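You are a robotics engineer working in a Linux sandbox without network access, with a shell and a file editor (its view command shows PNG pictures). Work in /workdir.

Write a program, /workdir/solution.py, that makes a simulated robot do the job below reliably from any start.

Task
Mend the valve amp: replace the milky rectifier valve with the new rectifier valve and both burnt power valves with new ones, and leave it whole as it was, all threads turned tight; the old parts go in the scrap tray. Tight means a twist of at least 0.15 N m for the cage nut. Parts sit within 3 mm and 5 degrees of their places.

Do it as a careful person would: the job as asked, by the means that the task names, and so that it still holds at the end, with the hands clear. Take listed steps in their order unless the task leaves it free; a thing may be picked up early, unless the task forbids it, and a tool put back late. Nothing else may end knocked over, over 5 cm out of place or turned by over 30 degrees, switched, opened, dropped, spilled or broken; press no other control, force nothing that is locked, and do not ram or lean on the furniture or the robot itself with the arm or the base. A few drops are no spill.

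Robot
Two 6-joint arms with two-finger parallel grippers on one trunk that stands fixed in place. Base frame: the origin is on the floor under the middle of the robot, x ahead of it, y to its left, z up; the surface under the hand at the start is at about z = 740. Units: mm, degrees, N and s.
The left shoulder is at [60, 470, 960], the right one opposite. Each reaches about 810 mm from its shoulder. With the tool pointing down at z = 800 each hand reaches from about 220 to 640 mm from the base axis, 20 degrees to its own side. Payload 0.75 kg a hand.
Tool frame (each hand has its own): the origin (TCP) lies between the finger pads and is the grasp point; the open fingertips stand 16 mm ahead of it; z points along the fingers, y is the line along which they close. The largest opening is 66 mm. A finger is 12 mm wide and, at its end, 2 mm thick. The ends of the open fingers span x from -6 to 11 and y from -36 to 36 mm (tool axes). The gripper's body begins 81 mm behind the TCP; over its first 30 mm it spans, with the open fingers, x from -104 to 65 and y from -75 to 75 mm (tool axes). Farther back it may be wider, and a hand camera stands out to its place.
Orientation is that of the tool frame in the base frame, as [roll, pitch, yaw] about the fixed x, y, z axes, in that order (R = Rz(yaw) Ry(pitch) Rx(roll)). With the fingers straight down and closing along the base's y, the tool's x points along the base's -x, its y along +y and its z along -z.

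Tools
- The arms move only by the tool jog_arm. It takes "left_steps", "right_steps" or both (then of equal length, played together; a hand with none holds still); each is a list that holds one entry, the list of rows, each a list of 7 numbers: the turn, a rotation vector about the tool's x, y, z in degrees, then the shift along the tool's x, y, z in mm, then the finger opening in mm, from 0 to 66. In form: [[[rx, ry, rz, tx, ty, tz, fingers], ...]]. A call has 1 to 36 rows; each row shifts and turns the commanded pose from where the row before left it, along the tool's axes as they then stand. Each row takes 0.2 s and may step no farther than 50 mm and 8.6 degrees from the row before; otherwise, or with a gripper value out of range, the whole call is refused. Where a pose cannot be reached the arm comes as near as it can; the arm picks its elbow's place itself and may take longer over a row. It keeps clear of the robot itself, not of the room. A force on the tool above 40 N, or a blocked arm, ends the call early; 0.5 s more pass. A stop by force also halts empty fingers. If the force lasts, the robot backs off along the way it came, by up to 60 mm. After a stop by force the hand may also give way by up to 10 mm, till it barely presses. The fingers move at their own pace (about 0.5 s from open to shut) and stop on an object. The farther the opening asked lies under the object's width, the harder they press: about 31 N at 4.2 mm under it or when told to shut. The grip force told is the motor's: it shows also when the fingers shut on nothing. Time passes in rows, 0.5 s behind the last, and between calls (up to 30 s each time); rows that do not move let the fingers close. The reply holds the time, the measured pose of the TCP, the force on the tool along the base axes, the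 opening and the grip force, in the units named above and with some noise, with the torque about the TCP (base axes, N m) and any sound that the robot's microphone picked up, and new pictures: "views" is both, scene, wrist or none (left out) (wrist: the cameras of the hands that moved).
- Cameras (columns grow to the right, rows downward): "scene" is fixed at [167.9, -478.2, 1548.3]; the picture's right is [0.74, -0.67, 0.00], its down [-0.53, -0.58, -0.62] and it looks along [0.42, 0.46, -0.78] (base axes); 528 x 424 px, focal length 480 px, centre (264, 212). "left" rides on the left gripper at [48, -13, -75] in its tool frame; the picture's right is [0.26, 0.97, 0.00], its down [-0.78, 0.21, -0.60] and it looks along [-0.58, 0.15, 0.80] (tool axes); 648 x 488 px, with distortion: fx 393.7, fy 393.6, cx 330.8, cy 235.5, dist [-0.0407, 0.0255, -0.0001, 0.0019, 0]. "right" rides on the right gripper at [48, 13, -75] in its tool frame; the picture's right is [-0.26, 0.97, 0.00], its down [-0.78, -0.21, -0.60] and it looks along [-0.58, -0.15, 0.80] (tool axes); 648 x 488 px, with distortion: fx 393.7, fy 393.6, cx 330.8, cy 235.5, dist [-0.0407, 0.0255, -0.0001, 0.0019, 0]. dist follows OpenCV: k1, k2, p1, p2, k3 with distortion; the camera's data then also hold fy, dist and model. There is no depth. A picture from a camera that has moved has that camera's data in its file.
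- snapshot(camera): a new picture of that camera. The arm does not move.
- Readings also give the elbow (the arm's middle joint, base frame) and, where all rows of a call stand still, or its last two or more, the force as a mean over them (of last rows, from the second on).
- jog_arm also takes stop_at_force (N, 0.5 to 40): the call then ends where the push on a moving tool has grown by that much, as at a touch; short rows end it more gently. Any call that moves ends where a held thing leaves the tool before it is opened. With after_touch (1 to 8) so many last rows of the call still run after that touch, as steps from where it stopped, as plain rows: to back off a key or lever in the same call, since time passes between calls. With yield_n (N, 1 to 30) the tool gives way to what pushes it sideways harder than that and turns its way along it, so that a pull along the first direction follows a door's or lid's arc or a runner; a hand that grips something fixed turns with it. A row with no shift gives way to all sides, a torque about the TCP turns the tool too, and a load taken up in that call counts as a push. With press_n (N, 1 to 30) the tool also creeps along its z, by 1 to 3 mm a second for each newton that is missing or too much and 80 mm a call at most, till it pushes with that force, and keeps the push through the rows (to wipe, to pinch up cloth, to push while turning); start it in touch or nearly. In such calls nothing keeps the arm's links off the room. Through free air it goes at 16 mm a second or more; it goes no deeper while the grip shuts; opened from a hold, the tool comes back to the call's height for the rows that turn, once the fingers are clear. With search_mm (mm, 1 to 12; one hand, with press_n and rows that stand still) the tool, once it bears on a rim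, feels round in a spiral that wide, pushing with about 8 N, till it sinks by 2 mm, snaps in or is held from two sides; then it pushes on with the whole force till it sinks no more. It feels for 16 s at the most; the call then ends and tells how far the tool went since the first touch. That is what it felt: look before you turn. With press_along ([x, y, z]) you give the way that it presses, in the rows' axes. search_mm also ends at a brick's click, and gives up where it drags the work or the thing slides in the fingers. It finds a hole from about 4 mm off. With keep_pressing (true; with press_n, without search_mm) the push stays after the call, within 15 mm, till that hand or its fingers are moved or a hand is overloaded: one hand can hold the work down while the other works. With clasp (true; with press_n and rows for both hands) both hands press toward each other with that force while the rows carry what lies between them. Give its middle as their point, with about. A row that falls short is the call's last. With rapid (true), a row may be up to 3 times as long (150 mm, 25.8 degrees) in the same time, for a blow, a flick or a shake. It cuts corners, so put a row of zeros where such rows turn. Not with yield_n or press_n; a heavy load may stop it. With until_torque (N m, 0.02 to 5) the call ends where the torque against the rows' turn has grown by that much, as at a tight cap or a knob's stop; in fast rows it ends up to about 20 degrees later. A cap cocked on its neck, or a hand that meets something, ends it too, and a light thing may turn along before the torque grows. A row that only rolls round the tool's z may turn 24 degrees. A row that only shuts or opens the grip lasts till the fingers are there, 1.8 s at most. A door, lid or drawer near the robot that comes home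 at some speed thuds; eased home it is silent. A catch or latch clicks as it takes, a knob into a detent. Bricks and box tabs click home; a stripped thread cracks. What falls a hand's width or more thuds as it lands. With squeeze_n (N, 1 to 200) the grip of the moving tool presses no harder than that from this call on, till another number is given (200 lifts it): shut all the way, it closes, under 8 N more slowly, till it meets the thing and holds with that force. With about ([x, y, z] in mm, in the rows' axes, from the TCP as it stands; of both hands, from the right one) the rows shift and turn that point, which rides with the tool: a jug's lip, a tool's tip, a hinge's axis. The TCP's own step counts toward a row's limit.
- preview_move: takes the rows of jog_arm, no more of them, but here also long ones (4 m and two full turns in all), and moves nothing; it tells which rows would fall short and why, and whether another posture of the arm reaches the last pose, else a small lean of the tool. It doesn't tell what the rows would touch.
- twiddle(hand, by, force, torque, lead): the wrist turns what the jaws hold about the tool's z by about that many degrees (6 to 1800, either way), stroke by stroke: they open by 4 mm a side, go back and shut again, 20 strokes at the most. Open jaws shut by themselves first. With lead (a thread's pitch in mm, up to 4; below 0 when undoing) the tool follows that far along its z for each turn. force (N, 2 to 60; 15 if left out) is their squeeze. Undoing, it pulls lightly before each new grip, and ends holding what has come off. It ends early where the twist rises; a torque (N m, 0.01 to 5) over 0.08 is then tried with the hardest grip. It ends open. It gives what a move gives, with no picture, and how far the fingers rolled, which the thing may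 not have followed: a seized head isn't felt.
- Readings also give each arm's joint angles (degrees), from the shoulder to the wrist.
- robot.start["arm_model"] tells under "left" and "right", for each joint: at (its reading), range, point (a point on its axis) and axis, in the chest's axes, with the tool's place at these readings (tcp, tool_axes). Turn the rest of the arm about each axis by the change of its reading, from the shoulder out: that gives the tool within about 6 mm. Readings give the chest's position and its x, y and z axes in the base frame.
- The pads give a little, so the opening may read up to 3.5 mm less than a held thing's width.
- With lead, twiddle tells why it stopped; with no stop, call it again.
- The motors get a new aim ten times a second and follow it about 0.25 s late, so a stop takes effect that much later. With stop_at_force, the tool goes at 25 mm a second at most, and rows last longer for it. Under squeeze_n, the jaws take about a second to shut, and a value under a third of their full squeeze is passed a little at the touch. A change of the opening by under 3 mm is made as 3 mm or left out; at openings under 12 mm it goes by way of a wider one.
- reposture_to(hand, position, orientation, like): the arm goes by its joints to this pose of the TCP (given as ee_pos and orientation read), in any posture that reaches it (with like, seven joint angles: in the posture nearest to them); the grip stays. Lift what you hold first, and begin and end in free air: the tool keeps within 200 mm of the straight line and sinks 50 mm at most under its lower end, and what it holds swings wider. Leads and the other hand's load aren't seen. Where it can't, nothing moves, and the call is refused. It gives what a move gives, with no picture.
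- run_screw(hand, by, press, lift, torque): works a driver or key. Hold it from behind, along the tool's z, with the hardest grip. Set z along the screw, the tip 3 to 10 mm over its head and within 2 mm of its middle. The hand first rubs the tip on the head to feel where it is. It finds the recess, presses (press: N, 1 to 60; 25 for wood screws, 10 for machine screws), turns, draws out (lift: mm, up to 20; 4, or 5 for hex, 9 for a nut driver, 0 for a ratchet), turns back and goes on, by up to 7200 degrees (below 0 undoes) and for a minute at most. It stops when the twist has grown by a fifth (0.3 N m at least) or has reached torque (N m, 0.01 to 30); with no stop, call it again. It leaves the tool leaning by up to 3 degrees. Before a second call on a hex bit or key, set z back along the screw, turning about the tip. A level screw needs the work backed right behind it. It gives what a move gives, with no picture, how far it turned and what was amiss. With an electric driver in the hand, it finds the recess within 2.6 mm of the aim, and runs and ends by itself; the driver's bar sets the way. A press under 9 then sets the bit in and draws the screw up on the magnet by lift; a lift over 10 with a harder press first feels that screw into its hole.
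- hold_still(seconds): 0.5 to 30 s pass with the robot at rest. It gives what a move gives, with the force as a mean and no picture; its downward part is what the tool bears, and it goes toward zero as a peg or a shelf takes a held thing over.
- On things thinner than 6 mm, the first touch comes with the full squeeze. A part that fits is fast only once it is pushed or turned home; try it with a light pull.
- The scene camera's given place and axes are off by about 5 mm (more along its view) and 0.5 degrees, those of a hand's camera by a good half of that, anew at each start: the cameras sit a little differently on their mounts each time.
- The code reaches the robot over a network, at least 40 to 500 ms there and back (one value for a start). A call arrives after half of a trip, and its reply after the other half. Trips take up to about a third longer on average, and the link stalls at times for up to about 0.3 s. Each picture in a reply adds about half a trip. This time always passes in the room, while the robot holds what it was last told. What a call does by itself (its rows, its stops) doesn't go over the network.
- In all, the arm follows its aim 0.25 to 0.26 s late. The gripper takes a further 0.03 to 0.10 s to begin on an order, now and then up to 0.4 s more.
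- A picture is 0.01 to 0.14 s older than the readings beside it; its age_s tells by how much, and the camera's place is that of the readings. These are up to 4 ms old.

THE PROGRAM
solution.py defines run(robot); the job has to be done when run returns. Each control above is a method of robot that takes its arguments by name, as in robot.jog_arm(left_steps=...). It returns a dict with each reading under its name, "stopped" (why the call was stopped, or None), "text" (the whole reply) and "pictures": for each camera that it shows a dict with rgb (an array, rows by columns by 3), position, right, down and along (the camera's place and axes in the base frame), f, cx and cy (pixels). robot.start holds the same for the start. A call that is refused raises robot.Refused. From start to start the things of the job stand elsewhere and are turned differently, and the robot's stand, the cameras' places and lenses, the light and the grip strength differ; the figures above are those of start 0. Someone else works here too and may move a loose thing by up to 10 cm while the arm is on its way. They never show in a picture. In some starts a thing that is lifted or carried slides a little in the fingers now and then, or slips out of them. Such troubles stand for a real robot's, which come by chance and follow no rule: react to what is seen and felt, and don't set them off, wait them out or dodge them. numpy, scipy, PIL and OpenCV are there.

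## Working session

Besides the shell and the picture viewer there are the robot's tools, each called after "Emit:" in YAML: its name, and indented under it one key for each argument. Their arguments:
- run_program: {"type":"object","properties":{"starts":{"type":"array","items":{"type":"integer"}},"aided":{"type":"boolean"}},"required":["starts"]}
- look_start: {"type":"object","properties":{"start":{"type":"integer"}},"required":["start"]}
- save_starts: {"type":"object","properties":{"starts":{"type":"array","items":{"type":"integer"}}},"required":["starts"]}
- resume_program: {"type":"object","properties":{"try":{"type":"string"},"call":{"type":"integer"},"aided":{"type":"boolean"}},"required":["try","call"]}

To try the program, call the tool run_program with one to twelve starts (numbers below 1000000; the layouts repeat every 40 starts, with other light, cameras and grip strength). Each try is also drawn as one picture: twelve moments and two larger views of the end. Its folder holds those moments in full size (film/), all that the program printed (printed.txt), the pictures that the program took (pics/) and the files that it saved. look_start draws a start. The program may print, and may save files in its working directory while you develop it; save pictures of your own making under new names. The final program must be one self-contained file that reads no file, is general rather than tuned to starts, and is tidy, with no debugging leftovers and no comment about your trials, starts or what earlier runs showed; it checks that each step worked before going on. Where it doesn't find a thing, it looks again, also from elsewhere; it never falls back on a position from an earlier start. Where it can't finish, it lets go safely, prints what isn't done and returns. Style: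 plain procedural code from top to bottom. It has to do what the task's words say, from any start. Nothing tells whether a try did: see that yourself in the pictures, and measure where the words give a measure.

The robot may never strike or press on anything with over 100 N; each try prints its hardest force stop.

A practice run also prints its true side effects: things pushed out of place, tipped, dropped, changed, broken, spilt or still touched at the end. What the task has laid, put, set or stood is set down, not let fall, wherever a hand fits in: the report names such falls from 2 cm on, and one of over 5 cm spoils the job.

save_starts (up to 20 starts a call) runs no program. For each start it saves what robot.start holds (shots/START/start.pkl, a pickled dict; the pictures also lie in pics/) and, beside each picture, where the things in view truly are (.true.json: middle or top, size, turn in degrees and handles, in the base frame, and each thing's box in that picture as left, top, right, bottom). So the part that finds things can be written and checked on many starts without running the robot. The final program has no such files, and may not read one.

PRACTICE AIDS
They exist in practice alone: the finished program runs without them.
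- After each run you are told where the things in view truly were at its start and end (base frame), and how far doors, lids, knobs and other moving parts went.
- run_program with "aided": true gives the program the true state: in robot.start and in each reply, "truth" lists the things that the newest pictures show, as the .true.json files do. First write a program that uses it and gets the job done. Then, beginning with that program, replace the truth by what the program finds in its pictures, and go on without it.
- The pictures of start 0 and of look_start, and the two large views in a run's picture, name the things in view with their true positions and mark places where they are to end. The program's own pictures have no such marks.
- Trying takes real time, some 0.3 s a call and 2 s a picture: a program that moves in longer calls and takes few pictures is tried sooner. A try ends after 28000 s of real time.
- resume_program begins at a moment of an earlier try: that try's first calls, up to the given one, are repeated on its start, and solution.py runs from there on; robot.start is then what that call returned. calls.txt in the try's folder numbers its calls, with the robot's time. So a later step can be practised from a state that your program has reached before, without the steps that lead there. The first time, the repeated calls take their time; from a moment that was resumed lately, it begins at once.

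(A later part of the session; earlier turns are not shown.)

```bash
cd /workdir; cat src/c_vision.py
```

```text
# ---------------------------------------------------------------- fitting shapes to pictures

def body(pose, spread, parts=(), parent=None):
    """Something whose pose is to be fitted. `spread` is the doubt about it along and about its own
    axes; with a parent, the pose is relative to that body."""
    return dict(pose=pose.copy(), spread=np.array(spread, float), parts=parts, parent=parent,
                step=np.zeros(6), doubt=np.zeros((6, 6)), match=0.0, seen=0)


def own_pose(thing):
    return shifted(thing["pose"], thing["step"])


def world_pose(thing):
    pose = own_pose(thing)
    return pose if thing["parent"] is None else world_pose(thing["parent"]) @ pose


def camera_pose(picture):
    u, _, v = np.linalg.svd(np.column_stack([picture["right"], picture["down"], picture["along"]]))
    pose = place(*picture["position"])
    pose[:3, :3] = u @ v
    return pose


def project(picture, points):
    """Pixels of points given in the camera's axes."""
    depth = np.maximum(points[..., 2], 1.0)
    x, y = np.clip(points[..., 0] / depth, -3, 3), np.clip(points[..., 1] / depth, -3, 3)
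    k1, k2, p1, p2, _ = picture.get("dist", np.zeros(5))
    r2 = x * x + y * y
    k = 1 + k1 * r2 + k2 * r2 * r2
    u = x * k + 2 * p1 * x * y + p2 * (r2 + 2 * x * x)
    v = y * k + p1 * (r2 + 2 * y * y) + 2 * p2 * x * y
    return np.stack([picture["f"] * u + picture["cx"] - 0.5,
                     picture.get("fy", picture["f"]) * v + picture["cy"] - 0.5], -1)


def shades(picture):
    """Per pixel: lightness, redness and yellowness, then the plain colours."""
    if "shades" not in picture:
        colour = cv2.GaussianBlur(picture["rgb"].astype(np.float32), (0, 0), 0.7)
        r, g, b = np.moveaxis(colour, 2, 0)
        total = r + g + b + 40
        picture["shades"] = np.dstack([np.log(total), (r - 2 * g + b) / total, (g - b) / total]), colour
    return picture["shades"]


def hidden(shape, eye, points, margin):
    """Which of the points a convex part, grown by the margin, hides from the eye."""
    planes = shape["planes"]
    start = planes[:, :3] @ eye + planes[:, 3] - margin
    slope = (points - eye) @ planes[:, :3].T
    cross = -start / np.where(np.abs(slope) < 1e-9, 1e-9, slope)
    enter = np.where(slope < -1e-9, cross, 0).max(1)
    leave = np.where(slope < -1e-9, 1, cross).min(1)
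    return enter < np.minimum(leave, 1)


def outline(shape, eye, spacing):
    """Points on a part's outline as seen from the eye, `spacing` radians apart, each with the way inward."""
    facing = [planes[:, :3] @ eye + planes[:, 3] > 0 for planes in (shape["one"], shape["two"])]
    a, b = shape["points"][shape["ends"][facing[0] != facing[1]].T]
    pieces = np.ceil(norm(b - a, axis=1) / 0.5).astype(int)
    edge = np.repeat(np.arange(len(a)), pieces)
    share = (np.arange(len(edge)) - np.repeat(np.cumsum(pieces) - pieces, pieces) + 0.5) / pieces[edge]
    points = a[edge] + share[:, None] * (b - a)[edge]
    inward = np.cross(points - eye, (b - a)[edge])
    angle = norm(inward, axis=1) / pieces[edge] / norm(points - eye, axis=1) ** 2
    inward *= (np.sign(inward @ (shape["points"].mean(0) - eye)) / (norm(inward, axis=1) + 1e-9))[:, None]
    pick = np.diff(np.floor(np.cumsum(angle) / spacing + 0.5), prepend=0) > 0
    return points[pick], inward[pick]


def outlines(picture, camera, things, spacing=5.0, border=4):
    """For each thing, the points of its outline that the picture should show."""
    height, width = picture["rgb"].shape[:2]
    poses = [inv(world_pose(camera)) @ world_pose(thing) for thing in things]
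    eyes = [inv(pose)[:3, 3] for pose in poses]
    found = []
    for thing, pose, eye in zip(things, poses, eyes):
        rims = [(shape, *outline(shape, eye, spacing / picture["f"])) for shape in thing["parts"] if shape["look"]]
        if not rims:
            continue
        points, inward = (np.concatenate([rim[k] for rim in rims]) for k in (1, 2))
        looks = np.concatenate([np.tile(shape["look"], (len(p), 1)) for shape, p, _ in rims]).astype(np.float32)
        ahead = carry(pose, points)
        pixels = project(picture, ahead)
        keep = np.flatnonzero((ahead[:, 2] > 15) & (pixels > border).all(1)
                              & (pixels < (width - 1 - border, height - 1 - border)).all(1))
        for other, other_pose, other_eye in zip(things, poses, eyes):
            there = carry(inv(other_pose), ahead)
            for shape in other["parts"]:
                if shape["planes"] is not None and len(keep):
                    keep = keep[~hidden(shape, other_eye, there[keep], -0.3 if other is thing else 0.5)]
        if len(keep):
            normals = project(picture, carry(pose, points[keep] + 0.1 * inward[keep])) - pixels[keep]
            found.append(dict(picture=picture, camera=camera, thing=thing, points=points[keep], looks=looks[keep],
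                              normals=normals / (norm(normals, axis=1)[:, None] + 1e-12)))
    return found


def rim_pixels(rim):
    return project(rim["picture"], carry(inv(world_pose(rim["camera"])) @ world_pose(rim["thing"]), rim["points"]))


def contrast(looks, slopes):
    """How strongly a change of shades, going inward, fits a look: about 1 for a faint edge."""
    signed = np.einsum("...k,...k", looks, slopes)
    return np.where(looks.any(-1), signed, norm(slopes * (1, 2, 2), axis=-1)) / 0.05


def find_edges(rim, reach):
    """Looks across the outline for the edge that fits best; notes where it lies and how clear it is."""
    pixels, normals = rim_pixels(rim), rim["normals"]
    steps = np.arange(-reach - 3, reach + 4)
    line = pixels[:, None] + steps[:, None] * normals[:, None]
    along = normals[:, None, ::-1] * (1, -1)
    slopes = []
    for image in shades(rim["picture"]):
        profile = sum(cv2.remap(image, (line + k * along).astype(np.float32), None, cv2.INTER_LINEAR,
                                borderMode=cv2.BORDER_REPLICATE) for k in (-1.2, 0, 1.2)) / 3
        slopes.append((profile[:, 2:] - profile[:, :-2]) / 2)
    steps = steps[1:-1]
    strength = contrast(rim["looks"][:, None], slopes[0])
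    peak = (strength >= np.roll(strength, 1, 1)) & (strength >= np.roll(strength, -1, 1)) & (np.abs(steps) <= reach)
    merit = np.sqrt(np.clip(strength, 0, 6)) * peak * np.exp(-(steps / reach) ** 2)
    rows, best = np.arange(len(pixels)), merit.argmax(1).clip(2, len(steps) - 3)
    clear = (strength * peak)[rows, best]
    sharp = norm(slopes[1], axis=2)
    best += np.stack([sharp[rows, best + k] for k in (-1, 0, 1)]).argmax(0) - 1
    before, here, after = (sharp[rows, best + k] for k in (-1, 0, 1))
    offset = steps[best] + np.clip((before - after) / np.minimum(2 * (before - 2 * here + after), -1e-6), -0.6, 0.6)
    rim["edges"] = pixels + offset[:, None] * normals
    rim["clear"] = np.clip(clear * 2 - 1, 0, 1)


def misfit(rim):
    return ((rim_pixels(rim) - rim["edges"]) * rim["normals"]).sum(1)


def moving_parts(views):
    """The (body, axis) pairs that a fit may change."""
    bodies = {}
    for _, camera, things in views:
        for thing in (camera, *things):
            while thing is not None:
                bodies[id(thing)], thing = thing, thing["parent"]
    return [(thing, axis) for thing in bodies.values() for axis in np.flatnonzero(thing["spread"])]


def slopes_of(measure, free):
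    """A measure, and its change per unit of doubt in each free axis."""
    value, columns = measure(), []
    for thing, axis in free:
        thing["step"][axis] += 0.01
        columns.append((measure() - value) * thing["spread"][axis] / 0.01)
        thing["step"][axis] -= 0.01
    return value, np.stack(columns, -1)


def refine(views, reaches=(10, 6, 4, 3, 2), spacing=5.0):
    """Moves the bodies of the (picture, camera, things) views till their outlines lie on edges.
    Each thing is told which share of its outline matches; the number of matching points is returned."""
    free = moving_parts(views)
    rims = []
    for reach in reaches:
        rims = [rim for view in views for rim in outlines(*view, spacing)]
        if not rims:
            break
        for rim in rims:
            find_edges(rim, reach)
        clear = np.concatenate([rim["clear"] for rim in rims])
        if free:
            error, slopes = slopes_of(lambda: np.concatenate([misfit(rim) for rim in rims]), free)
            known = np.array([thing["step"][axis] / thing["spread"][axis] for thing, axis in free])
            change = np.zeros(len(free))
            for scale in reach * np.array([0.6, 0.4, 0.3, 0.25, 0.25]):
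                weights = clear / (1 + ((error + slopes @ change) / scale) ** 2) ** 2 / (1 + scale) ** 2
                doubt = inv(slopes.T * weights @ slopes + np.eye(len(free)))
                change = -doubt @ (slopes.T @ (weights * error) + known)
            for (thing, axis), amount, row in zip(free, change, doubt):
                thing["step"][axis] += amount * thing["spread"][axis]
                own = [other is thing for other, _ in free]
                thing["doubt"][axis, thing["spread"] > 0] = row[own] * thing["spread"][axis] * thing["spread"][thing["spread"] > 0]
    total = 0.0
    for thing in {id(thing): thing for view in views for thing in view[2]}.values():
        hits = [rim["clear"] * (np.abs(misfit(rim)) < 1.2) for rim in rims if rim["thing"] is thing]
        hits = np.concatenate(hits) if hits else np.zeros(0)
        thing["seen"], thing["match"] = len(hits), hits.sum() / max(len(hits), 1)
        total += hits.sum()
    return total


def gradients(picture, blur):
    key = "gradients", blur
    if key not in picture:
        image = cv2.GaussianBlur(shades(picture)[0], (0, 0), blur)
        picture[key] = np.stack(np.gradient(image, axis=(1, 0)), 2) * blur
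    return picture[key]


def agreement(picture, blur, pixels, normals, looks):
    """For each set of outline pixels, how well it lies on fitting edges of the blurred picture."""
    height, width = picture["rgb"].shape[:2]
    u, v = np.moveaxis(np.rint(pixels).astype(int), -1, 0)
    inside = (u >= 0) & (u < width) & (v >= 0) & (v < height)
    change = gradients(picture, blur)[v.clip(0, height - 1), u.clip(0, width - 1)]
    across = change[..., 0, :] * normals[..., :1] + change[..., 1, :] * normals[..., 1:]
    along = change[..., 0, :] * normals[..., 1:] - change[..., 1, :] * normals[..., :1]
    strength = contrast(looks, across) - 0.5 * np.abs(contrast(looks, along))
    return (inside * np.tanh(np.maximum(strength, 0) / 2)).sum(-1)


def search(views, tries=5):
    """Like refine, but from farther off: scatters guesses over the bodies' doubt and refines the best."""
    free = moving_parts(views)
    rims = [rim for view in views for rim in outlines(*view, 11.0)]
    if not rims:
        return refine(views)
    motions = [slopes_of(lambda: rim_pixels(rim), free) for rim in rims]
    dice = np.random.default_rng(0)
    start = np.array([thing["step"][axis] / thing["spread"][axis] for thing, axis in free])
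    guesses = dice.normal(size=(5000, len(free))) - start
    for blur, kept, jitter in ((6, 150, 0.3), (6, 100, 0.15), (3, 60, 0.08), (3, 40, 0)):
        merit = -0.5 * ((guesses + start) ** 2).sum(1)
        for rim, (pixels, slopes) in zip(rims, motions):
            merit += agreement(rim["picture"], blur, pixels + np.einsum("ijk,gk->gij", slopes, guesses),
                               rim["normals"].astype(np.float32), rim["looks"])
        guesses = guesses[np.argsort(-merit)[:kept]]
        if jitter:
            guesses = np.concatenate([guesses, (guesses + jitter * dice.normal(size=(15, *guesses.shape))).reshape(-1, len(free))])
    slopes = np.concatenate([slopes.reshape(-1, len(free)) for _, slopes in motions])
    chosen = [np.zeros(len(free))]
    for guess in guesses:
        if len(chosen) <= tries and all(np.abs(slopes @ (guess - other)).mean() > 3 for other in chosen):
            chosen.append(guess)
    results = []
    for guess in chosen:
        for (thing, axis), amount in zip(free, guess + start):
            thing["step"][axis] = amount * thing["spread"][axis]
        merit = refine(views, (10, 5, 3), 8.0)
        steps = np.array([thing["step"][axis] / thing["spread"][axis] for thing, axis in free])
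        results.append((merit - 0.5 * steps @ steps, steps))
    for (thing, axis), amount in zip(free, max(results, key=lambda result: result[0])[1]):
        thing["step"][axis] = amount * thing["spread"][axis]
    return refine(views, (4, 3, 2))



def hunt(view, thing, reach, yaws, pitch=6.0, tries=4):
    """Tries a thing that stands level at all places within reach of its pose and at these turns.
    The likeliest are fitted in full, and the best of those is kept."""
    picture, camera, things = view
    group = [other for other in things if thing is other or thing is other["parent"]]
    middle, to_camera = thing["pose"][:3, 3].copy(), inv(world_pose(camera))
    side = np.arange(-reach, reach + 1, pitch)
    shifts = np.stack([*np.meshgrid(side, side), np.zeros((len(side), len(side)))], -1).reshape(-1, 3)
    merits = np.zeros((len(yaws), len(shifts)))
    blur = float(np.clip(round(0.7 * pitch * picture["f"] / norm(carry(to_camera, middle))), 2, 8))
    whole = dict(picture, cx=picture["cx"] + 1000, cy=picture["cy"] + 1000, rgb=np.empty((2500, 2500, 0)))
    for row, yaw in zip(merits, yaws):
        thing["pose"], thing["step"] = upright(*middle, yaw), np.zeros(6)
        for rim in outlines(whole, camera, group, 2.0 + 2 * blur):
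            points = carry(world_pose(rim["thing"]), rim["points"]) + shifts[:, None]
            row += agreement(picture, blur, project(picture, carry(to_camera, points).astype(np.float32)),
                             rim["normals"].astype(np.float32), rim["looks"])
    free, results = moving_parts([view]), []
    for _ in range(tries):
        k, n = np.unravel_index(merits.argmax(), merits.shape)
        merits[np.ix_(np.abs((yaws - yaws[k] + 180) % 360 - 180) < 20, norm(shifts - shifts[n], axis=1) < 4 * pitch)] = 0
        thing["pose"] = upright(*middle + shifts[n], yaws[k])
        for other, axis in free:
            other["step"][axis] = 0
        results.append((search([view], 3), thing["pose"], [other["step"][axis] for other, axis in free]))
    _, thing["pose"], steps = max(results, key=lambda result: result[0])
    for (other, axis), amount in zip(free, steps):
        other["step"][axis] = amount
    return refine([view], (3, 2))
```

```bash
cd /workdir; cat src/d_arm.py
```

```text
# ---------------------------------------------------------------- the arms: geometry, true poses, moves

UPPER_ARM, FOREARM, WRIST = np.hypot(300, 60), 300.0, 200.0
LIMITS = np.array([[-170, -100, 22, -170, -100, -170], [170, 68, 170, 170, 120, 170]])
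FRICTION = np.array([0.15, 1.0, 0.3, 0.05, 0.15, 0.1])       # degrees by which a joint trails its aim
STIFFNESS = np.array([2.75, 4.5, 6.3, 1.0, 2.6, 1.0])        # N m for each degree
WARP_DOUBT = np.array([3.5] * 6 + [12, 12, 4] + [1.2] * 3 + [0.3] * 3)


class Trouble(Exception):
    """The job can't go on."""


def forward(arm, joints):
    """The tool's pose as it is read at these six joint angles."""
    waist, shoulder, elbow, twist, pitch, roll = joints
    return (upright(60, 470 * arm["side"], 960, waist) @ turn(y=shoulder) @ place(60, 0, 300) @ turn(y=elbow)
            @ upright(0, 0, FOREARM, twist) @ turn(y=pitch) @ upright(0, 0, WRIST, roll))


def backward(arm, pose):
    """The joint angles at which the tool reads this pose."""
    x, y, z = pose[:3, 3] - WRIST * pose[:3, 2] - (60, 470 * arm["side"], 960)
    span = min(norm((x, y, z)), UPPER_ARM + FOREARM - 1e-6)
    waist, slope = np.degrees([np.arctan2(y, x), np.arctan2(np.hypot(x, y), z)])
    upper, lower = (np.degrees(np.arccos((a * a + span * span - b * b) / (2 * a * span)))
                    for a, b in ((UPPER_ARM, FOREARM), (FOREARM, UPPER_ARM)))
    shoulder = slope - upper - np.degrees(np.arctan2(60, 300))
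    wrist = inv(turn(z=waist) @ turn(y=slope + lower)) @ pose
    return np.array([waist, shoulder, slope + lower - shoulder,
                     *Rotation.from_matrix(wrist[:3, :3]).as_euler("ZYZ", degrees=True)])


def true_pose(arm, joints, warp=None):
    """Where the tool truly is. The warp holds six joint offsets, a shift of the arm and a local rest."""
    warp = arm["warp"] if warp is None else warp
    return shifted(place(*warp[6:9]) @ forward(arm, joints + warp[:6]), warp[9:])


def joints_for(arm, pose):
    warp = arm["warp"]
    return backward(arm, place(*-warp[6:9]) @ pose @ inv(shifted(np.eye(4), warp[9:]))) - warp[:6]


def reachable(arm, pose, margin=3.0):
    joints = joints_for(arm, pose)
    return bool((joints > LIMITS[0] + margin).all() and (joints < LIMITS[1] - margin).all() and joints[4] > 12)


def gap_between(one, two):
    """The second pose in the axes of the first: shift and rotation vector."""
    relative = inv(one) @ two
    return np.concatenate([relative[:3, 3], rotvec(relative)])


def slopes_by(function, values):
    here = function(values)
    return np.array([gap_between(here, function(values + 0.01 * axis)) / 0.01 for axis in np.eye(len(values))]).T


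def new_arm(robot, name):
    arm = dict(robot=robot, name=name, side=1 if name == "left" else -1, grip=66.0, gap=None, learned=None,
               warp=np.zeros(15), doubt=np.diag(WARP_DOUBT ** 2), hand=body(np.eye(4), np.zeros(6)),
               lag=np.stack([np.zeros(6), FRICTION], 1), lag_doubt=np.zeros((6, 2, 2)), way=np.zeros(6))
    arm["lag_doubt"][:, 0, 0], arm["lag_doubt"][:, 1, 1] = 0.3, (0.3 * FRICTION) ** 2
    note(arm, robot.start)
    arm["aim"] = forward(arm, arm["joints"])
    arm["told_mount"] = inv(arm["aim"]) @ camera_pose(robot.start["pictures"][name])
    arm["camera"] = body(arm["told_mount"], np.zeros(6), parent=arm["hand"])
    return arm


def set_joints(arm, read_pose):
    arm["joints"] = backward(arm, read_pose)
    arm["hand"]["pose"], arm["hand"]["step"] = true_pose(arm, arm["joints"]), np.zeros(6)


def note(arm, reply):
    """Takes the arm's readings from a reply."""
    name = arm["name"]
    pose = place(*reply[name + "_ee_pos"])
    pose[:3, :3] = Rotation.from_euler("xyz", reply[name + "_orientation"], degrees=True).as_matrix()
    set_joints(arm, pose)
    if arm["gap"] != reply[name + "_finger_gap"]:
        arm["gap"] = reply[name + "_finger_gap"]
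        arm["hand"]["parts"] = hand_shape(arm["gap"])
    arm["force"] = np.array(reply.get(name + "_mean force", reply[name + "_wrist_force"]))
    arm["torque"] = np.array(reply[name + "_wrist_torque"])
    arm["stopped"], arm["text"] = reply["stopped"], reply["text"]


def where(arm):
    return world_pose(arm["hand"])


def play(arm, steps, rest=2, **options):
    """Plays (aimed joint angles, finger opening) steps. Tells whether they ran to their end."""
    rows, aim = [], arm["aim"]
    for joints, grip in steps:
        goal = forward(arm, np.clip(joints, *LIMITS))
        step = gap_between(aim, goal)
        most = 23.0 if norm(step[:5]) < 1e-6 else 8.4
        for left in range(int(max(norm(step[:3]) / 48, norm(step[3:]) / most)) + 1, 0, -1):
            step = gap_between(aim, goal) / left
            aim = shifted(aim, step)
            rows.append(([*step[3:], *step[:3], grip], aim))
    rows += [([0, 0, 0, 0, 0, 0, rows[-1][0][6]], aim)] * rest
    for first in range(0, len(rows), 36):
        chunk = rows[first:first + 36]
        order = {arm["name"] + "_steps": [[[float(value) for value in row] for row, _ in chunk]]}
        note(arm, arm["robot"].jog_arm(**order, views="none", **options))
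        arm["aim"], arm["grip"] = chunk[-1][1], chunk[-1][0][6]
        if arm["stopped"]:
            arm["aim"], arm["way"] = forward(arm, arm["joints"]), np.zeros(6)
            return False
    return True


def aim_for(arm, joints, way):
    """What to aim at for the soft joints to end at these angles, each coming the given way."""
    return joints + arm["lag"][:, 0] + arm["lag"][:, 1] * way


def learn_lag(arm, moved):
    """Updates each joint's sag and friction from how far it trails its aim after a free move."""
    trail = backward(arm, arm["aim"]) - arm["joints"]
    for joint in np.flatnonzero(arm["way"]):
        doubt, slope = arm["lag_doubt"][joint], np.array([1, arm["way"][joint]])
        doubt[0, 0] += 0.004 + 0.003 * min(abs(moved[joint]), 30)
        gain = doubt @ slope / (slope @ doubt @ slope + 0.03)
        arm["lag"][joint] += gain * (trail[joint] - slope @ arm["lag"][joint])
        doubt -= np.outer(gain, slope @ doubt)


def path_steps(arm, poses, pace):
    """Steps that take the true tool in straight lines through the poses, `pace` mm apart."""
    steps, here, before, way = [], where(arm), arm["joints"], np.zeros(6)
    for goal in poses:
        shift, spin = goal[:3, 3] - here[:3, 3], rotvec(inv(here) @ goal)
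        count = int(max(norm(shift) / pace, norm(spin) / min(pace, 7.0))) + 1
        for share in np.arange(1, count + 1) / count:
            joints = joints_for(arm, place(*share * shift) @ here @ turn(*share * spin))
            moves = np.abs(joints - before) > 0.04
            way, before = np.where(moves, np.sign(joints - before), way), np.where(moves, joints, before)
            steps.append((aim_for(arm, joints, way), arm["grip"]))
        here = goal
    arm["way"] = way
    return steps


def move(arm, *poses, pace=30.0, within=None, point=(0, 0, 0)):
    """Moves through free air. With `within`, corrects till a point of the tool is that near its goal."""
    if not all(reachable(arm, pose, 0) for pose in poses):
        raise Trouble(f"the {arm['name']} arm can't reach its place")
    for _ in range(8):
        before = arm["joints"]
        if not play(arm, path_steps(arm, poses, pace)):
            raise Trouble(f"the {arm['name']} arm met something on its way")
        learn_lag(arm, arm["joints"] - before)
        poses, miss = poses[-1:], gap_between(poses[-1] @ place(*point), where(arm) @ place(*point))
        if within is None or (norm(miss[:3]) < within and norm(miss[3:]) < max(within, 0.6)):
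            break


def swing(arm, pose):
    """Goes to a pose by the joints, for long ways high above the bench."""
    goal, before = joints_for(arm, pose), arm["joints"]
    arm["way"] = np.sign(goal - before)
    count = int(np.abs((goal - before) * (1.5, 1.5, 1.2, 1, 1, 1)).max() / 6) + 1
    if not play(arm, [(aim_for(arm, joints, arm["way"]), arm["grip"])
                      for joints in np.linspace(before, goal, count + 1)[1:]]):
        raise Trouble(f"the {arm['name']} arm met something on its way")
    learn_lag(arm, arm["joints"] - before)


def set_grip(arm, opening, **options):
    """Opens or shuts the fingers while the joints rest in the middle of their friction."""
    arm["way"] = np.zeros(6)
    aim = aim_for(arm, arm["joints"], 0)
    play(arm, [(aim, arm["grip"]), (aim, opening)], **options)


def push(arm, pose, force, point=(0, 0, 0)):
    """Aims so that the tool, held at this pose, bears on a point of it with a force (base axes)."""
    joints = joints_for(arm, pose)
    slopes = slopes_by(lambda values: true_pose(arm, values) @ place(*point), joints)[:3]
    give = np.degrees(slopes.T @ pose[:3, :3].T @ force) / 1000 / STIFFNESS
    goal, start = aim_for(arm, joints, np.clip(give / 0.3, -1, 1)) + give, backward(arm, arm["aim"])
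    arm["way"] = np.zeros(6)
    return play(arm, [(aim, arm["grip"]) for aim in np.linspace(start, goal, 5)[1:]], rest=3)


def lower(arm, pose, most=15.0):
    """Lowers the hand past the pose at which it should touch down, till it does."""
    for depth in np.arange(0, most + 1, 3.0):
        goal = place(z=-depth) @ pose
        play(arm, path_steps(arm, [goal], 5.0), rest=3)
        if where(arm)[2, 3] > goal[2, 3] + 2 and arm["force"][2] > 2.5:
            return True
    return False
```

```bash
cd /workdir; cat src/e_look.py src/f_job.py dev/hook.py; cat solution.py
```

```text
# ---------------------------------------------------------------- looking: what is where, and where the hands truly are

STILL = np.zeros(6)


def warp_slopes(arm):
    return slopes_by(lambda warp: true_pose(arm, arm["joints"], warp), arm["warp"])


def photograph(arm):
    """Takes a picture with a hand's camera and frees the hand for a fit by the doubt about its pose."""
    picture = arm["robot"].snapshot(camera=arm["name"])["pictures"][arm["name"]]
    away = 1e3 if arm["learned"] is None else norm(gap_between(arm["learned"], where(arm)) * (1, 1, 1, 3, 3, 3))
    keep = np.where(np.arange(15) < 9, 1, 0.9 * np.exp(-away / 150))
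    arm["warp"] *= keep
    arm["doubt"] = np.outer(keep, keep) * arm["doubt"] + np.diag((1 - keep ** 2) * WARP_DOUBT ** 2)
    set_joints(arm, camera_pose(picture) @ inv(arm["told_mount"]))
    slopes = warp_slopes(arm)
    arm["hand"]["spread"] = 1.2 * np.sqrt(np.diag(slopes @ arm["doubt"] @ slopes.T))
    return picture


def learn_warp(arm):
    """Changes the warp so that it gives the hand's fitted pose."""
    seen = where(arm)
    for _ in range(3):
        slopes = warp_slopes(arm)
        link = arm["doubt"] @ slopes.T
        arm["warp"] += link @ inv(slopes @ link) @ gap_between(true_pose(arm, arm["joints"]), seen)
    noise = 9 * arm["hand"]["doubt"] + np.diag([0.04] * 3 + [0.005] * 3)
    arm["doubt"] -= link @ inv(slopes @ link + noise) @ link.T
    arm["hand"]["pose"], arm["hand"]["step"], arm["learned"] = seen, np.zeros(6), seen


def fix(thing, keep=True):
    """Ends a thing's fit: it stays as fitted, or else as it was."""
    if keep:
        thing["pose"] = own_pose(thing)
    thing["step"], thing["spread"] = np.zeros(6), np.zeros(6)


def attach(thing, parent):
    pose = world_pose(thing)
    thing["pose"], thing["parent"] = pose if parent is None else inv(world_pose(parent)) @ pose, parent


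def calibrate_camera(arm, pictures):
    """Finds how the camera truly sits, from the open fingers in its pictures."""
    fingers = body(np.eye(4), STILL, hand_shape(arm["gap"], (-1, 0, -2)))
    camera = body(arm["told_mount"], [2.3] * 3 + [0.3] * 3)
    search([(picture, camera, [fingers]) for picture in pictures])
    arm["camera"]["pose"] = own_pose(camera)
    return fingers["match"] > 0.5


def in_view(cell, loose=()):
    """The amp, the hands and these loose things, with all that rests on them."""
    things = [cell["amp"], cell["left"]["hand"], cell["right"]["hand"]]
    things += [thing for thing in loose if not any(thing is other for other in things)]
    return things + [thing for thing in cell["parts"] if any(thing["parent"] is other for other in things)
                     and not any(thing is other for other in things)]


def look(cell, arms, loose=(), reach=0.0, yaws=(0,)):
    """Fits the hands and the loose (thing, spread) pairs to new pictures of these hands' cameras.
    With a reach, the first loose thing is also sought that far around. A poor fit changes nothing."""
    things = in_view(cell, [thing for thing, _ in loose])
    views = [(photograph(arm), arm["camera"], things) for arm in arms]
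    before = [thing["pose"] for thing, _ in loose]
    for thing, spread in loose:
        thing["spread"] = np.array(spread, float)
    search(views)
    if reach and not matches(loose[0][0]):
        hunt(views[0], loose[0][0], reach, heading(before[0]) + np.array(yaws, float))
    hits = sum(thing["match"] * thing["seen"] for thing in things)
    good = all([matches(thing) for thing, _ in loose]) and hits > max(30, sum(thing["seen"] for thing in things) / 2)
    for (thing, _), pose in zip(loose, before):
        thing["pose"] = thing["pose"] if good else pose
        fix(thing, good)
    for arm in arms:
        if good:
            learn_warp(arm)
        fix(arm["hand"], False)
    return good


def matches(thing, least=12):
    return thing["match"] > 0.55 and thing["match"] * thing["seen"] > least


def find_amp(cell, arm):
    """Seeks the amp with a hand's camera. Gives the hand's pose in the amp's axes, and the amp's pose."""
    for x, y, way in ((310, 130, 0), (300, 220, -20), (330, 60, 10), (260, 320, -10)):
        swing(arm, hand_pose(x, y * arm["side"], 1090, way * arm["side"]))
        picture = photograph(arm)
        if not calibrate_camera(arm, [arm["robot"].start["pictures"][arm["name"]], picture]):
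            continue
        amp, cage = body(place(520, 0, TABLE), [8, 8, 0, 0, 0, 3], amp_shape()), dict(cell["cage"])
        cage["parent"], arm["hand"]["spread"] = amp, np.array([6, 6, 6, 3, 3, 1.0])
        hunt((picture, arm["camera"], [arm["hand"], amp, cage]), amp, 168, np.arange(-30, 31, 6.0), 8.0)
        if matches(amp, 80) and matches(cage):
            return inv(own_pose(amp)) @ where(arm), own_pose(amp)
        fix(arm["hand"], False)
    raise Trouble("the amp wasn't found")


def survey(robot):
    """Finds the amp with both hands, and sets up what is known about the bench."""
    amp = body(np.eye(4), STILL, amp_shape())
    cell = dict(left=new_arm(robot, "left"), right=new_arm(robot, "right"), amp=amp,
                cage=body(place(z=DECK), STILL, cage_shape(), amp),
                nut=body(place(0, STUD, DECK + 3), STILL, nut_shape(), amp),
                old=[body(place(0, y, SEATED), STILL, valve_shape(kind, False), amp) for y, kind in zip(SOCKETS, KINDS)])
    cell["parts"] = [cell["cage"], cell["nut"], *cell["old"]]
    arms = cell["left"], cell["right"]
    hands, (one, two) = zip(*[find_amp(cell, arm) for arm in arms])
    amp["pose"] = shifted(one, gap_between(one, two) / 2)
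    for arm, hand in zip(arms, hands):
        arm["hand"]["pose"], arm["hand"]["step"] = amp["pose"] @ hand, np.zeros(6)
        learn_warp(arm)
        fix(arm["hand"])
    return cell

# ---------------------------------------------------------------- the job

NUT_GRIP = hand_pose(0, 0, 11, 90, 15) @ place(-2, 0, -10)
CAGE_GRIP = hand_pose(0, 0, 112, 90, 40) @ place(-3.5, 0, -8)
ON_TABLE = (4, 4, 0, 0, 0, 2)
IN_HAND = (1.5, 1.5, 1.5, 2, 2, 2)


def up(pose, height):
    return place(z=height) @ pose


def park(arm):
    swing(arm, hand_pose(300, 300 * arm["side"], 1050))


def twirl(arm, pose, way, strokes):
    """Turns the nut by strokes of the wrist; way 1 tightens. The hand ends open."""
    aim, half = aim_for(arm, joints_for(arm, pose), 0), np.eye(6)[5] * 30 * way
    stroke = [(aim - half, 33), (aim - half, 33), (aim - half, 0), (aim + half, 0), (aim + half, 0), (aim + half, 33)]
    play(arm, stroke * strokes + [(aim, 33)])


def take_nut_off(cell):
    right, nut, amp = cell["right"], cell["nut"], cell["amp"]["pose"]
    grip = world_pose(nut) @ NUT_GRIP
    for height in (120, 45):
        move(right, up(grip, height), within=3)
        look(cell, [right])
    set_grip(right, 36)
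    move(right, grip, pace=10, within=1.2)
    for turns in range(1, 13):
        twirl(right, grip, -1, 8)
        set_grip(right, 0)
        held = where(right)
        push(right, held, (0, 0, 8))
        rise = where(right)[2, 3] - held[2, 3]
        print(turns, round(rise, 1), right["force"], right["gap"])
        if rise > 4:
            break
        grip = up(grip, 1)
        set_grip(right, 33)
        move(right, grip, pace=10, within=1.5)
    nut["pose"], nut["parent"] = inv(NUT_GRIP), right["hand"]
    move(right, up(grip, 30), pace=10)
    look(cell, [right], [(nut, (1.5, 1.5, 1.5, 2, 2, 0))])
    spot = amp @ place(-130, -60, 0) @ inv(nut["pose"])
    move(right, amp @ place(-110, STUD, 90) @ NUT_GRIP, up(spot, 90), up(spot, 12))
    print(lower(right, spot), gap_between(spot, where(right)))
    set_grip(right, 50)
    attach(nut, None)
    nut["pose"] = upright(*nut["pose"][:2, 3], TABLE, heading(amp))
    move(right, up(spot, 60), pace=15)
    set_grip(right, 66)
    look(cell, [right], [(nut, (3, 3, 0, 0, 0, 0))])
    move(right, up(spot, 200))


def take_cage_off(cell):
    right, cage, amp = cell["right"], cell["cage"], cell["amp"]["pose"]
    grip = world_pose(cage) @ CAGE_GRIP
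    move(right, up(grip, 70) @ place(z=-30), within=3)
    look(cell, [right], [(cage, (1, 1, 0, 0, 0, 0.5))])
    grip = world_pose(cage) @ CAGE_GRIP
    set_grip(right, 40)
    move(right, up(grip, 25), grip, pace=10, within=1.2)
    set_grip(right, 0)
    print("gap", right["gap"])
    attach(cage, right["hand"])
    move(right, up(grip, 30), pace=5)
    print(gap_between(up(grip, 30), where(right)), right["force"])
    look(cell, [cell["left"], right], [(cage, IN_HAND)])
    move(right, up(grip, 110), pace=10)
    spot = amp @ place(-230, 0, 0) @ inv(cage["pose"])
    move(right, up(spot, 165), up(spot, 15))
    print(lower(right, spot), gap_between(spot, where(right)))
    set_grip(right, 50)
    attach(cage, None)
    cage["pose"] = upright(*cage["pose"][:2, 3], TABLE, heading(cage["pose"]))
    move(right, up(spot, 70), pace=15)
    set_grip(right, 66)
    look(cell, [right], [(cage, ON_TABLE)])
    move(right, up(spot, 160))
"""dev harness: logs calls, saves overlays of all fits, checkpoints"""
import sys, pickle, time, os, glob, cv2, numpy as np
import main as m, viz
np.set_printoptions(precision=1,suppress=True,linewidth=220)
S=dict(calls=0,looks=0,robot=None,t=0,views=None,obs=[],base=0)
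_tr=open('trace.txt','a')
def tr(*a): print(f"[{S['calls']} {S['t']:.0f}s]",*a,file=_tr,flush=True)
def say(*a): print(f"[{S['calls']}]",*a); tr(*a)
class Robot:
    def __init__(s,r): s._r=r; s.start=r.start; s.Refused=r.Refused; S['robot']=s
    def __reduce__(s): return (get_robot,())
    def __getattr__(s,n):
        f=getattr(s._r,n)
        def call(**k):
            r=f(**k); S['calls']+=1; S['t']=r.get('t',S['t']); S['reply']=r
            if r.get('truth'): S['truth']=r['truth']
            if n!='snapshot':
                h=k.get('hand') or ('left' if 'left_steps' in k else 'right')
                rows=k.get(h+'_steps',[[]])[0]
                extra={a:b for a,b in r.items() if not a.startswith(('left_','right_','chest','left joints','right joints')) and a not in('stopped','text','t','pictures','truth')}
                tr(n,h[0],len(rows),{a:b for a,b in k.items() if 'steps' not in a and a not in ('views','hand')} or '',np.array(r[h+'_ee_pos']),'F',np.array(r.get(h+'_mean force',r[h+'_wrist_force'])),'T',r[h+'_wrist_torque'],'gap',r[h+'_finger_gap'],r[h+'_finger_force'],r['stopped'] or '',extra or '')
            return r
        return call
def get_robot(): return S['robot']
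_refine=m.refine
def refine(views,*a,**k):
    S['views']=views; return _refine(views,*a,**k)
m.refine=refine
def name_of(cell,t):
    for k,v in cell.items():
        if v is t: return k
        if isinstance(v,list) and k!='parts':
            for i,w in enumerate(v):
                if w is t: return f'{k}{i}'
    return '?'
def save_views(tag):
    key=(S['calls'],tuple(np.round(m.world_pose(t)[:3,3],2).tobytes() for t in S['views'][0][2]))
    if key==S.get('saved'): return
    S['saved']=key
    for i,v in enumerate(S['views']):
        cv2.imwrite(f"fit_{S['calls']:03d}_{i}.jpg",viz.draw(v,text=f"{S['calls']} {tag}"),[1,92])
_matches=m.matches
def matches(*a,**k):
    if sys._getframe(1).f_code.co_name=='find_amp': save_views('find_amp')
    return _matches(*a,**k)
m.matches=matches
_fix=m.fix
def fix(*a,**k):
    if S.get('pending'): save_views(S['pending']); S['pending']=None
    return _fix(*a,**k)
m.fix=fix
_look=m.look
def look(cell,arms,loose=(),*a,**k):
    t=time.time(); before=[m.where(x) for x in arms]; lb=[x['pose'] for x,_ in loose]
    caller=sys._getframe(1).f_code.co_name
    S['pending']=caller; S['raw']=''
    ok=_look(cell,arms,loose,*a,**k)
    tr('LOOK',caller,'ok' if ok else 'FAILED',f"amp {cell['amp']['match']:.2f}/{cell['amp']['seen']}",*[f"{x['name'][0]}{m.gap_between(b,m.where(x))}" for x,b in zip(arms,before)],
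       *[f"{name_of(cell,x)} {x['match']:.2f}/{x['seen']} d{m.gap_between(b,x['pose'])}" for (x,_),b in zip(loose,lb)],f'{time.time()-t:.1f}s')
    S['pending']=None
    if not ok: print(f"[{S['calls']}] look failed in",caller)
    S['obs'].append(dict(call=S['calls'],caller=caller,ok=ok,amp=cell['amp']['pose'],seen=cell['amp']['seen']*cell['amp']['match'],
        arms={x['name']:dict(joints=x['joints'],pose=m.where(x),gap=x['gap'],mount=x['camera']['pose'],doubt=x['hand']['doubt'].copy()) for x in arms},
        hands={n:(m.where(cell[n]),cell[n]['gap']) for n in('left','right')},
        things={name_of(cell,x):m.world_pose(x) for x in S['views'][0][2]}))
    pickle.dump(S['obs'],open('obs.pkl','wb'))
    return ok
m.look=look
def checkpoint(cell,name):
    pickle.dump((cell,S['calls']),open(f'ck_{name}.pkl','wb')); say('checkpoint',name)
def restore(run,name):
    cell,S['calls']=pickle.load(open(glob.glob(f'/workdir/runs/{run:03d}_*/ck_{name}.pkl')[0],'rb')); return cell
def rel(cell,pose): return m.gap_between(cell['amp']['pose'],pose)
def snap(robot,cam): return robot.snapshot(camera=cam)
def truth(*words):
    for t in S.get('truth',[]):
        if any(w in t['name'] for w in words): say('  truth',{k:v for k,v in t.items() if k not in('box','size')})

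_play=m.play
S['plays']=[]
def play(arm,steps,*a,**k):
    ok=_play(arm,steps,*a,**k)
    S['plays'].append(dict(call=S['calls'],name=arm['name'],aim=m.backward(arm,arm['aim']),joints=arm['joints'],force=arm['force'],torque=arm['torque'],way=arm['way'].copy(),lag=arm['lag'].copy(),warp=arm['warp'].copy(),ok=ok,caller=sys._getframe(1).f_code.co_name))
    pickle.dump(S['plays'],open('plays.pkl','wb'))
    return ok
m.play=play
import sys; sys.path.insert(0,'/workdir/dev')
import hook; from hook import say,checkpoint,rel,truth
from main import *
def run(robot):
    robot=hook.Robot(robot)
    cell=survey(robot); A=cell['amp']['pose']; R=cell['right']; L=cell['left']
    move(L,A@hand_pose(-150,130,230,-30,20)); look(cell,[L])
    checkpoint(cell,'survey')
    take_nut_off(cell)
    checkpoint(cell,'nutoff')
    take_cage_off(cell)
    park(R)
    checkpoint(cell,'cageoff')
```

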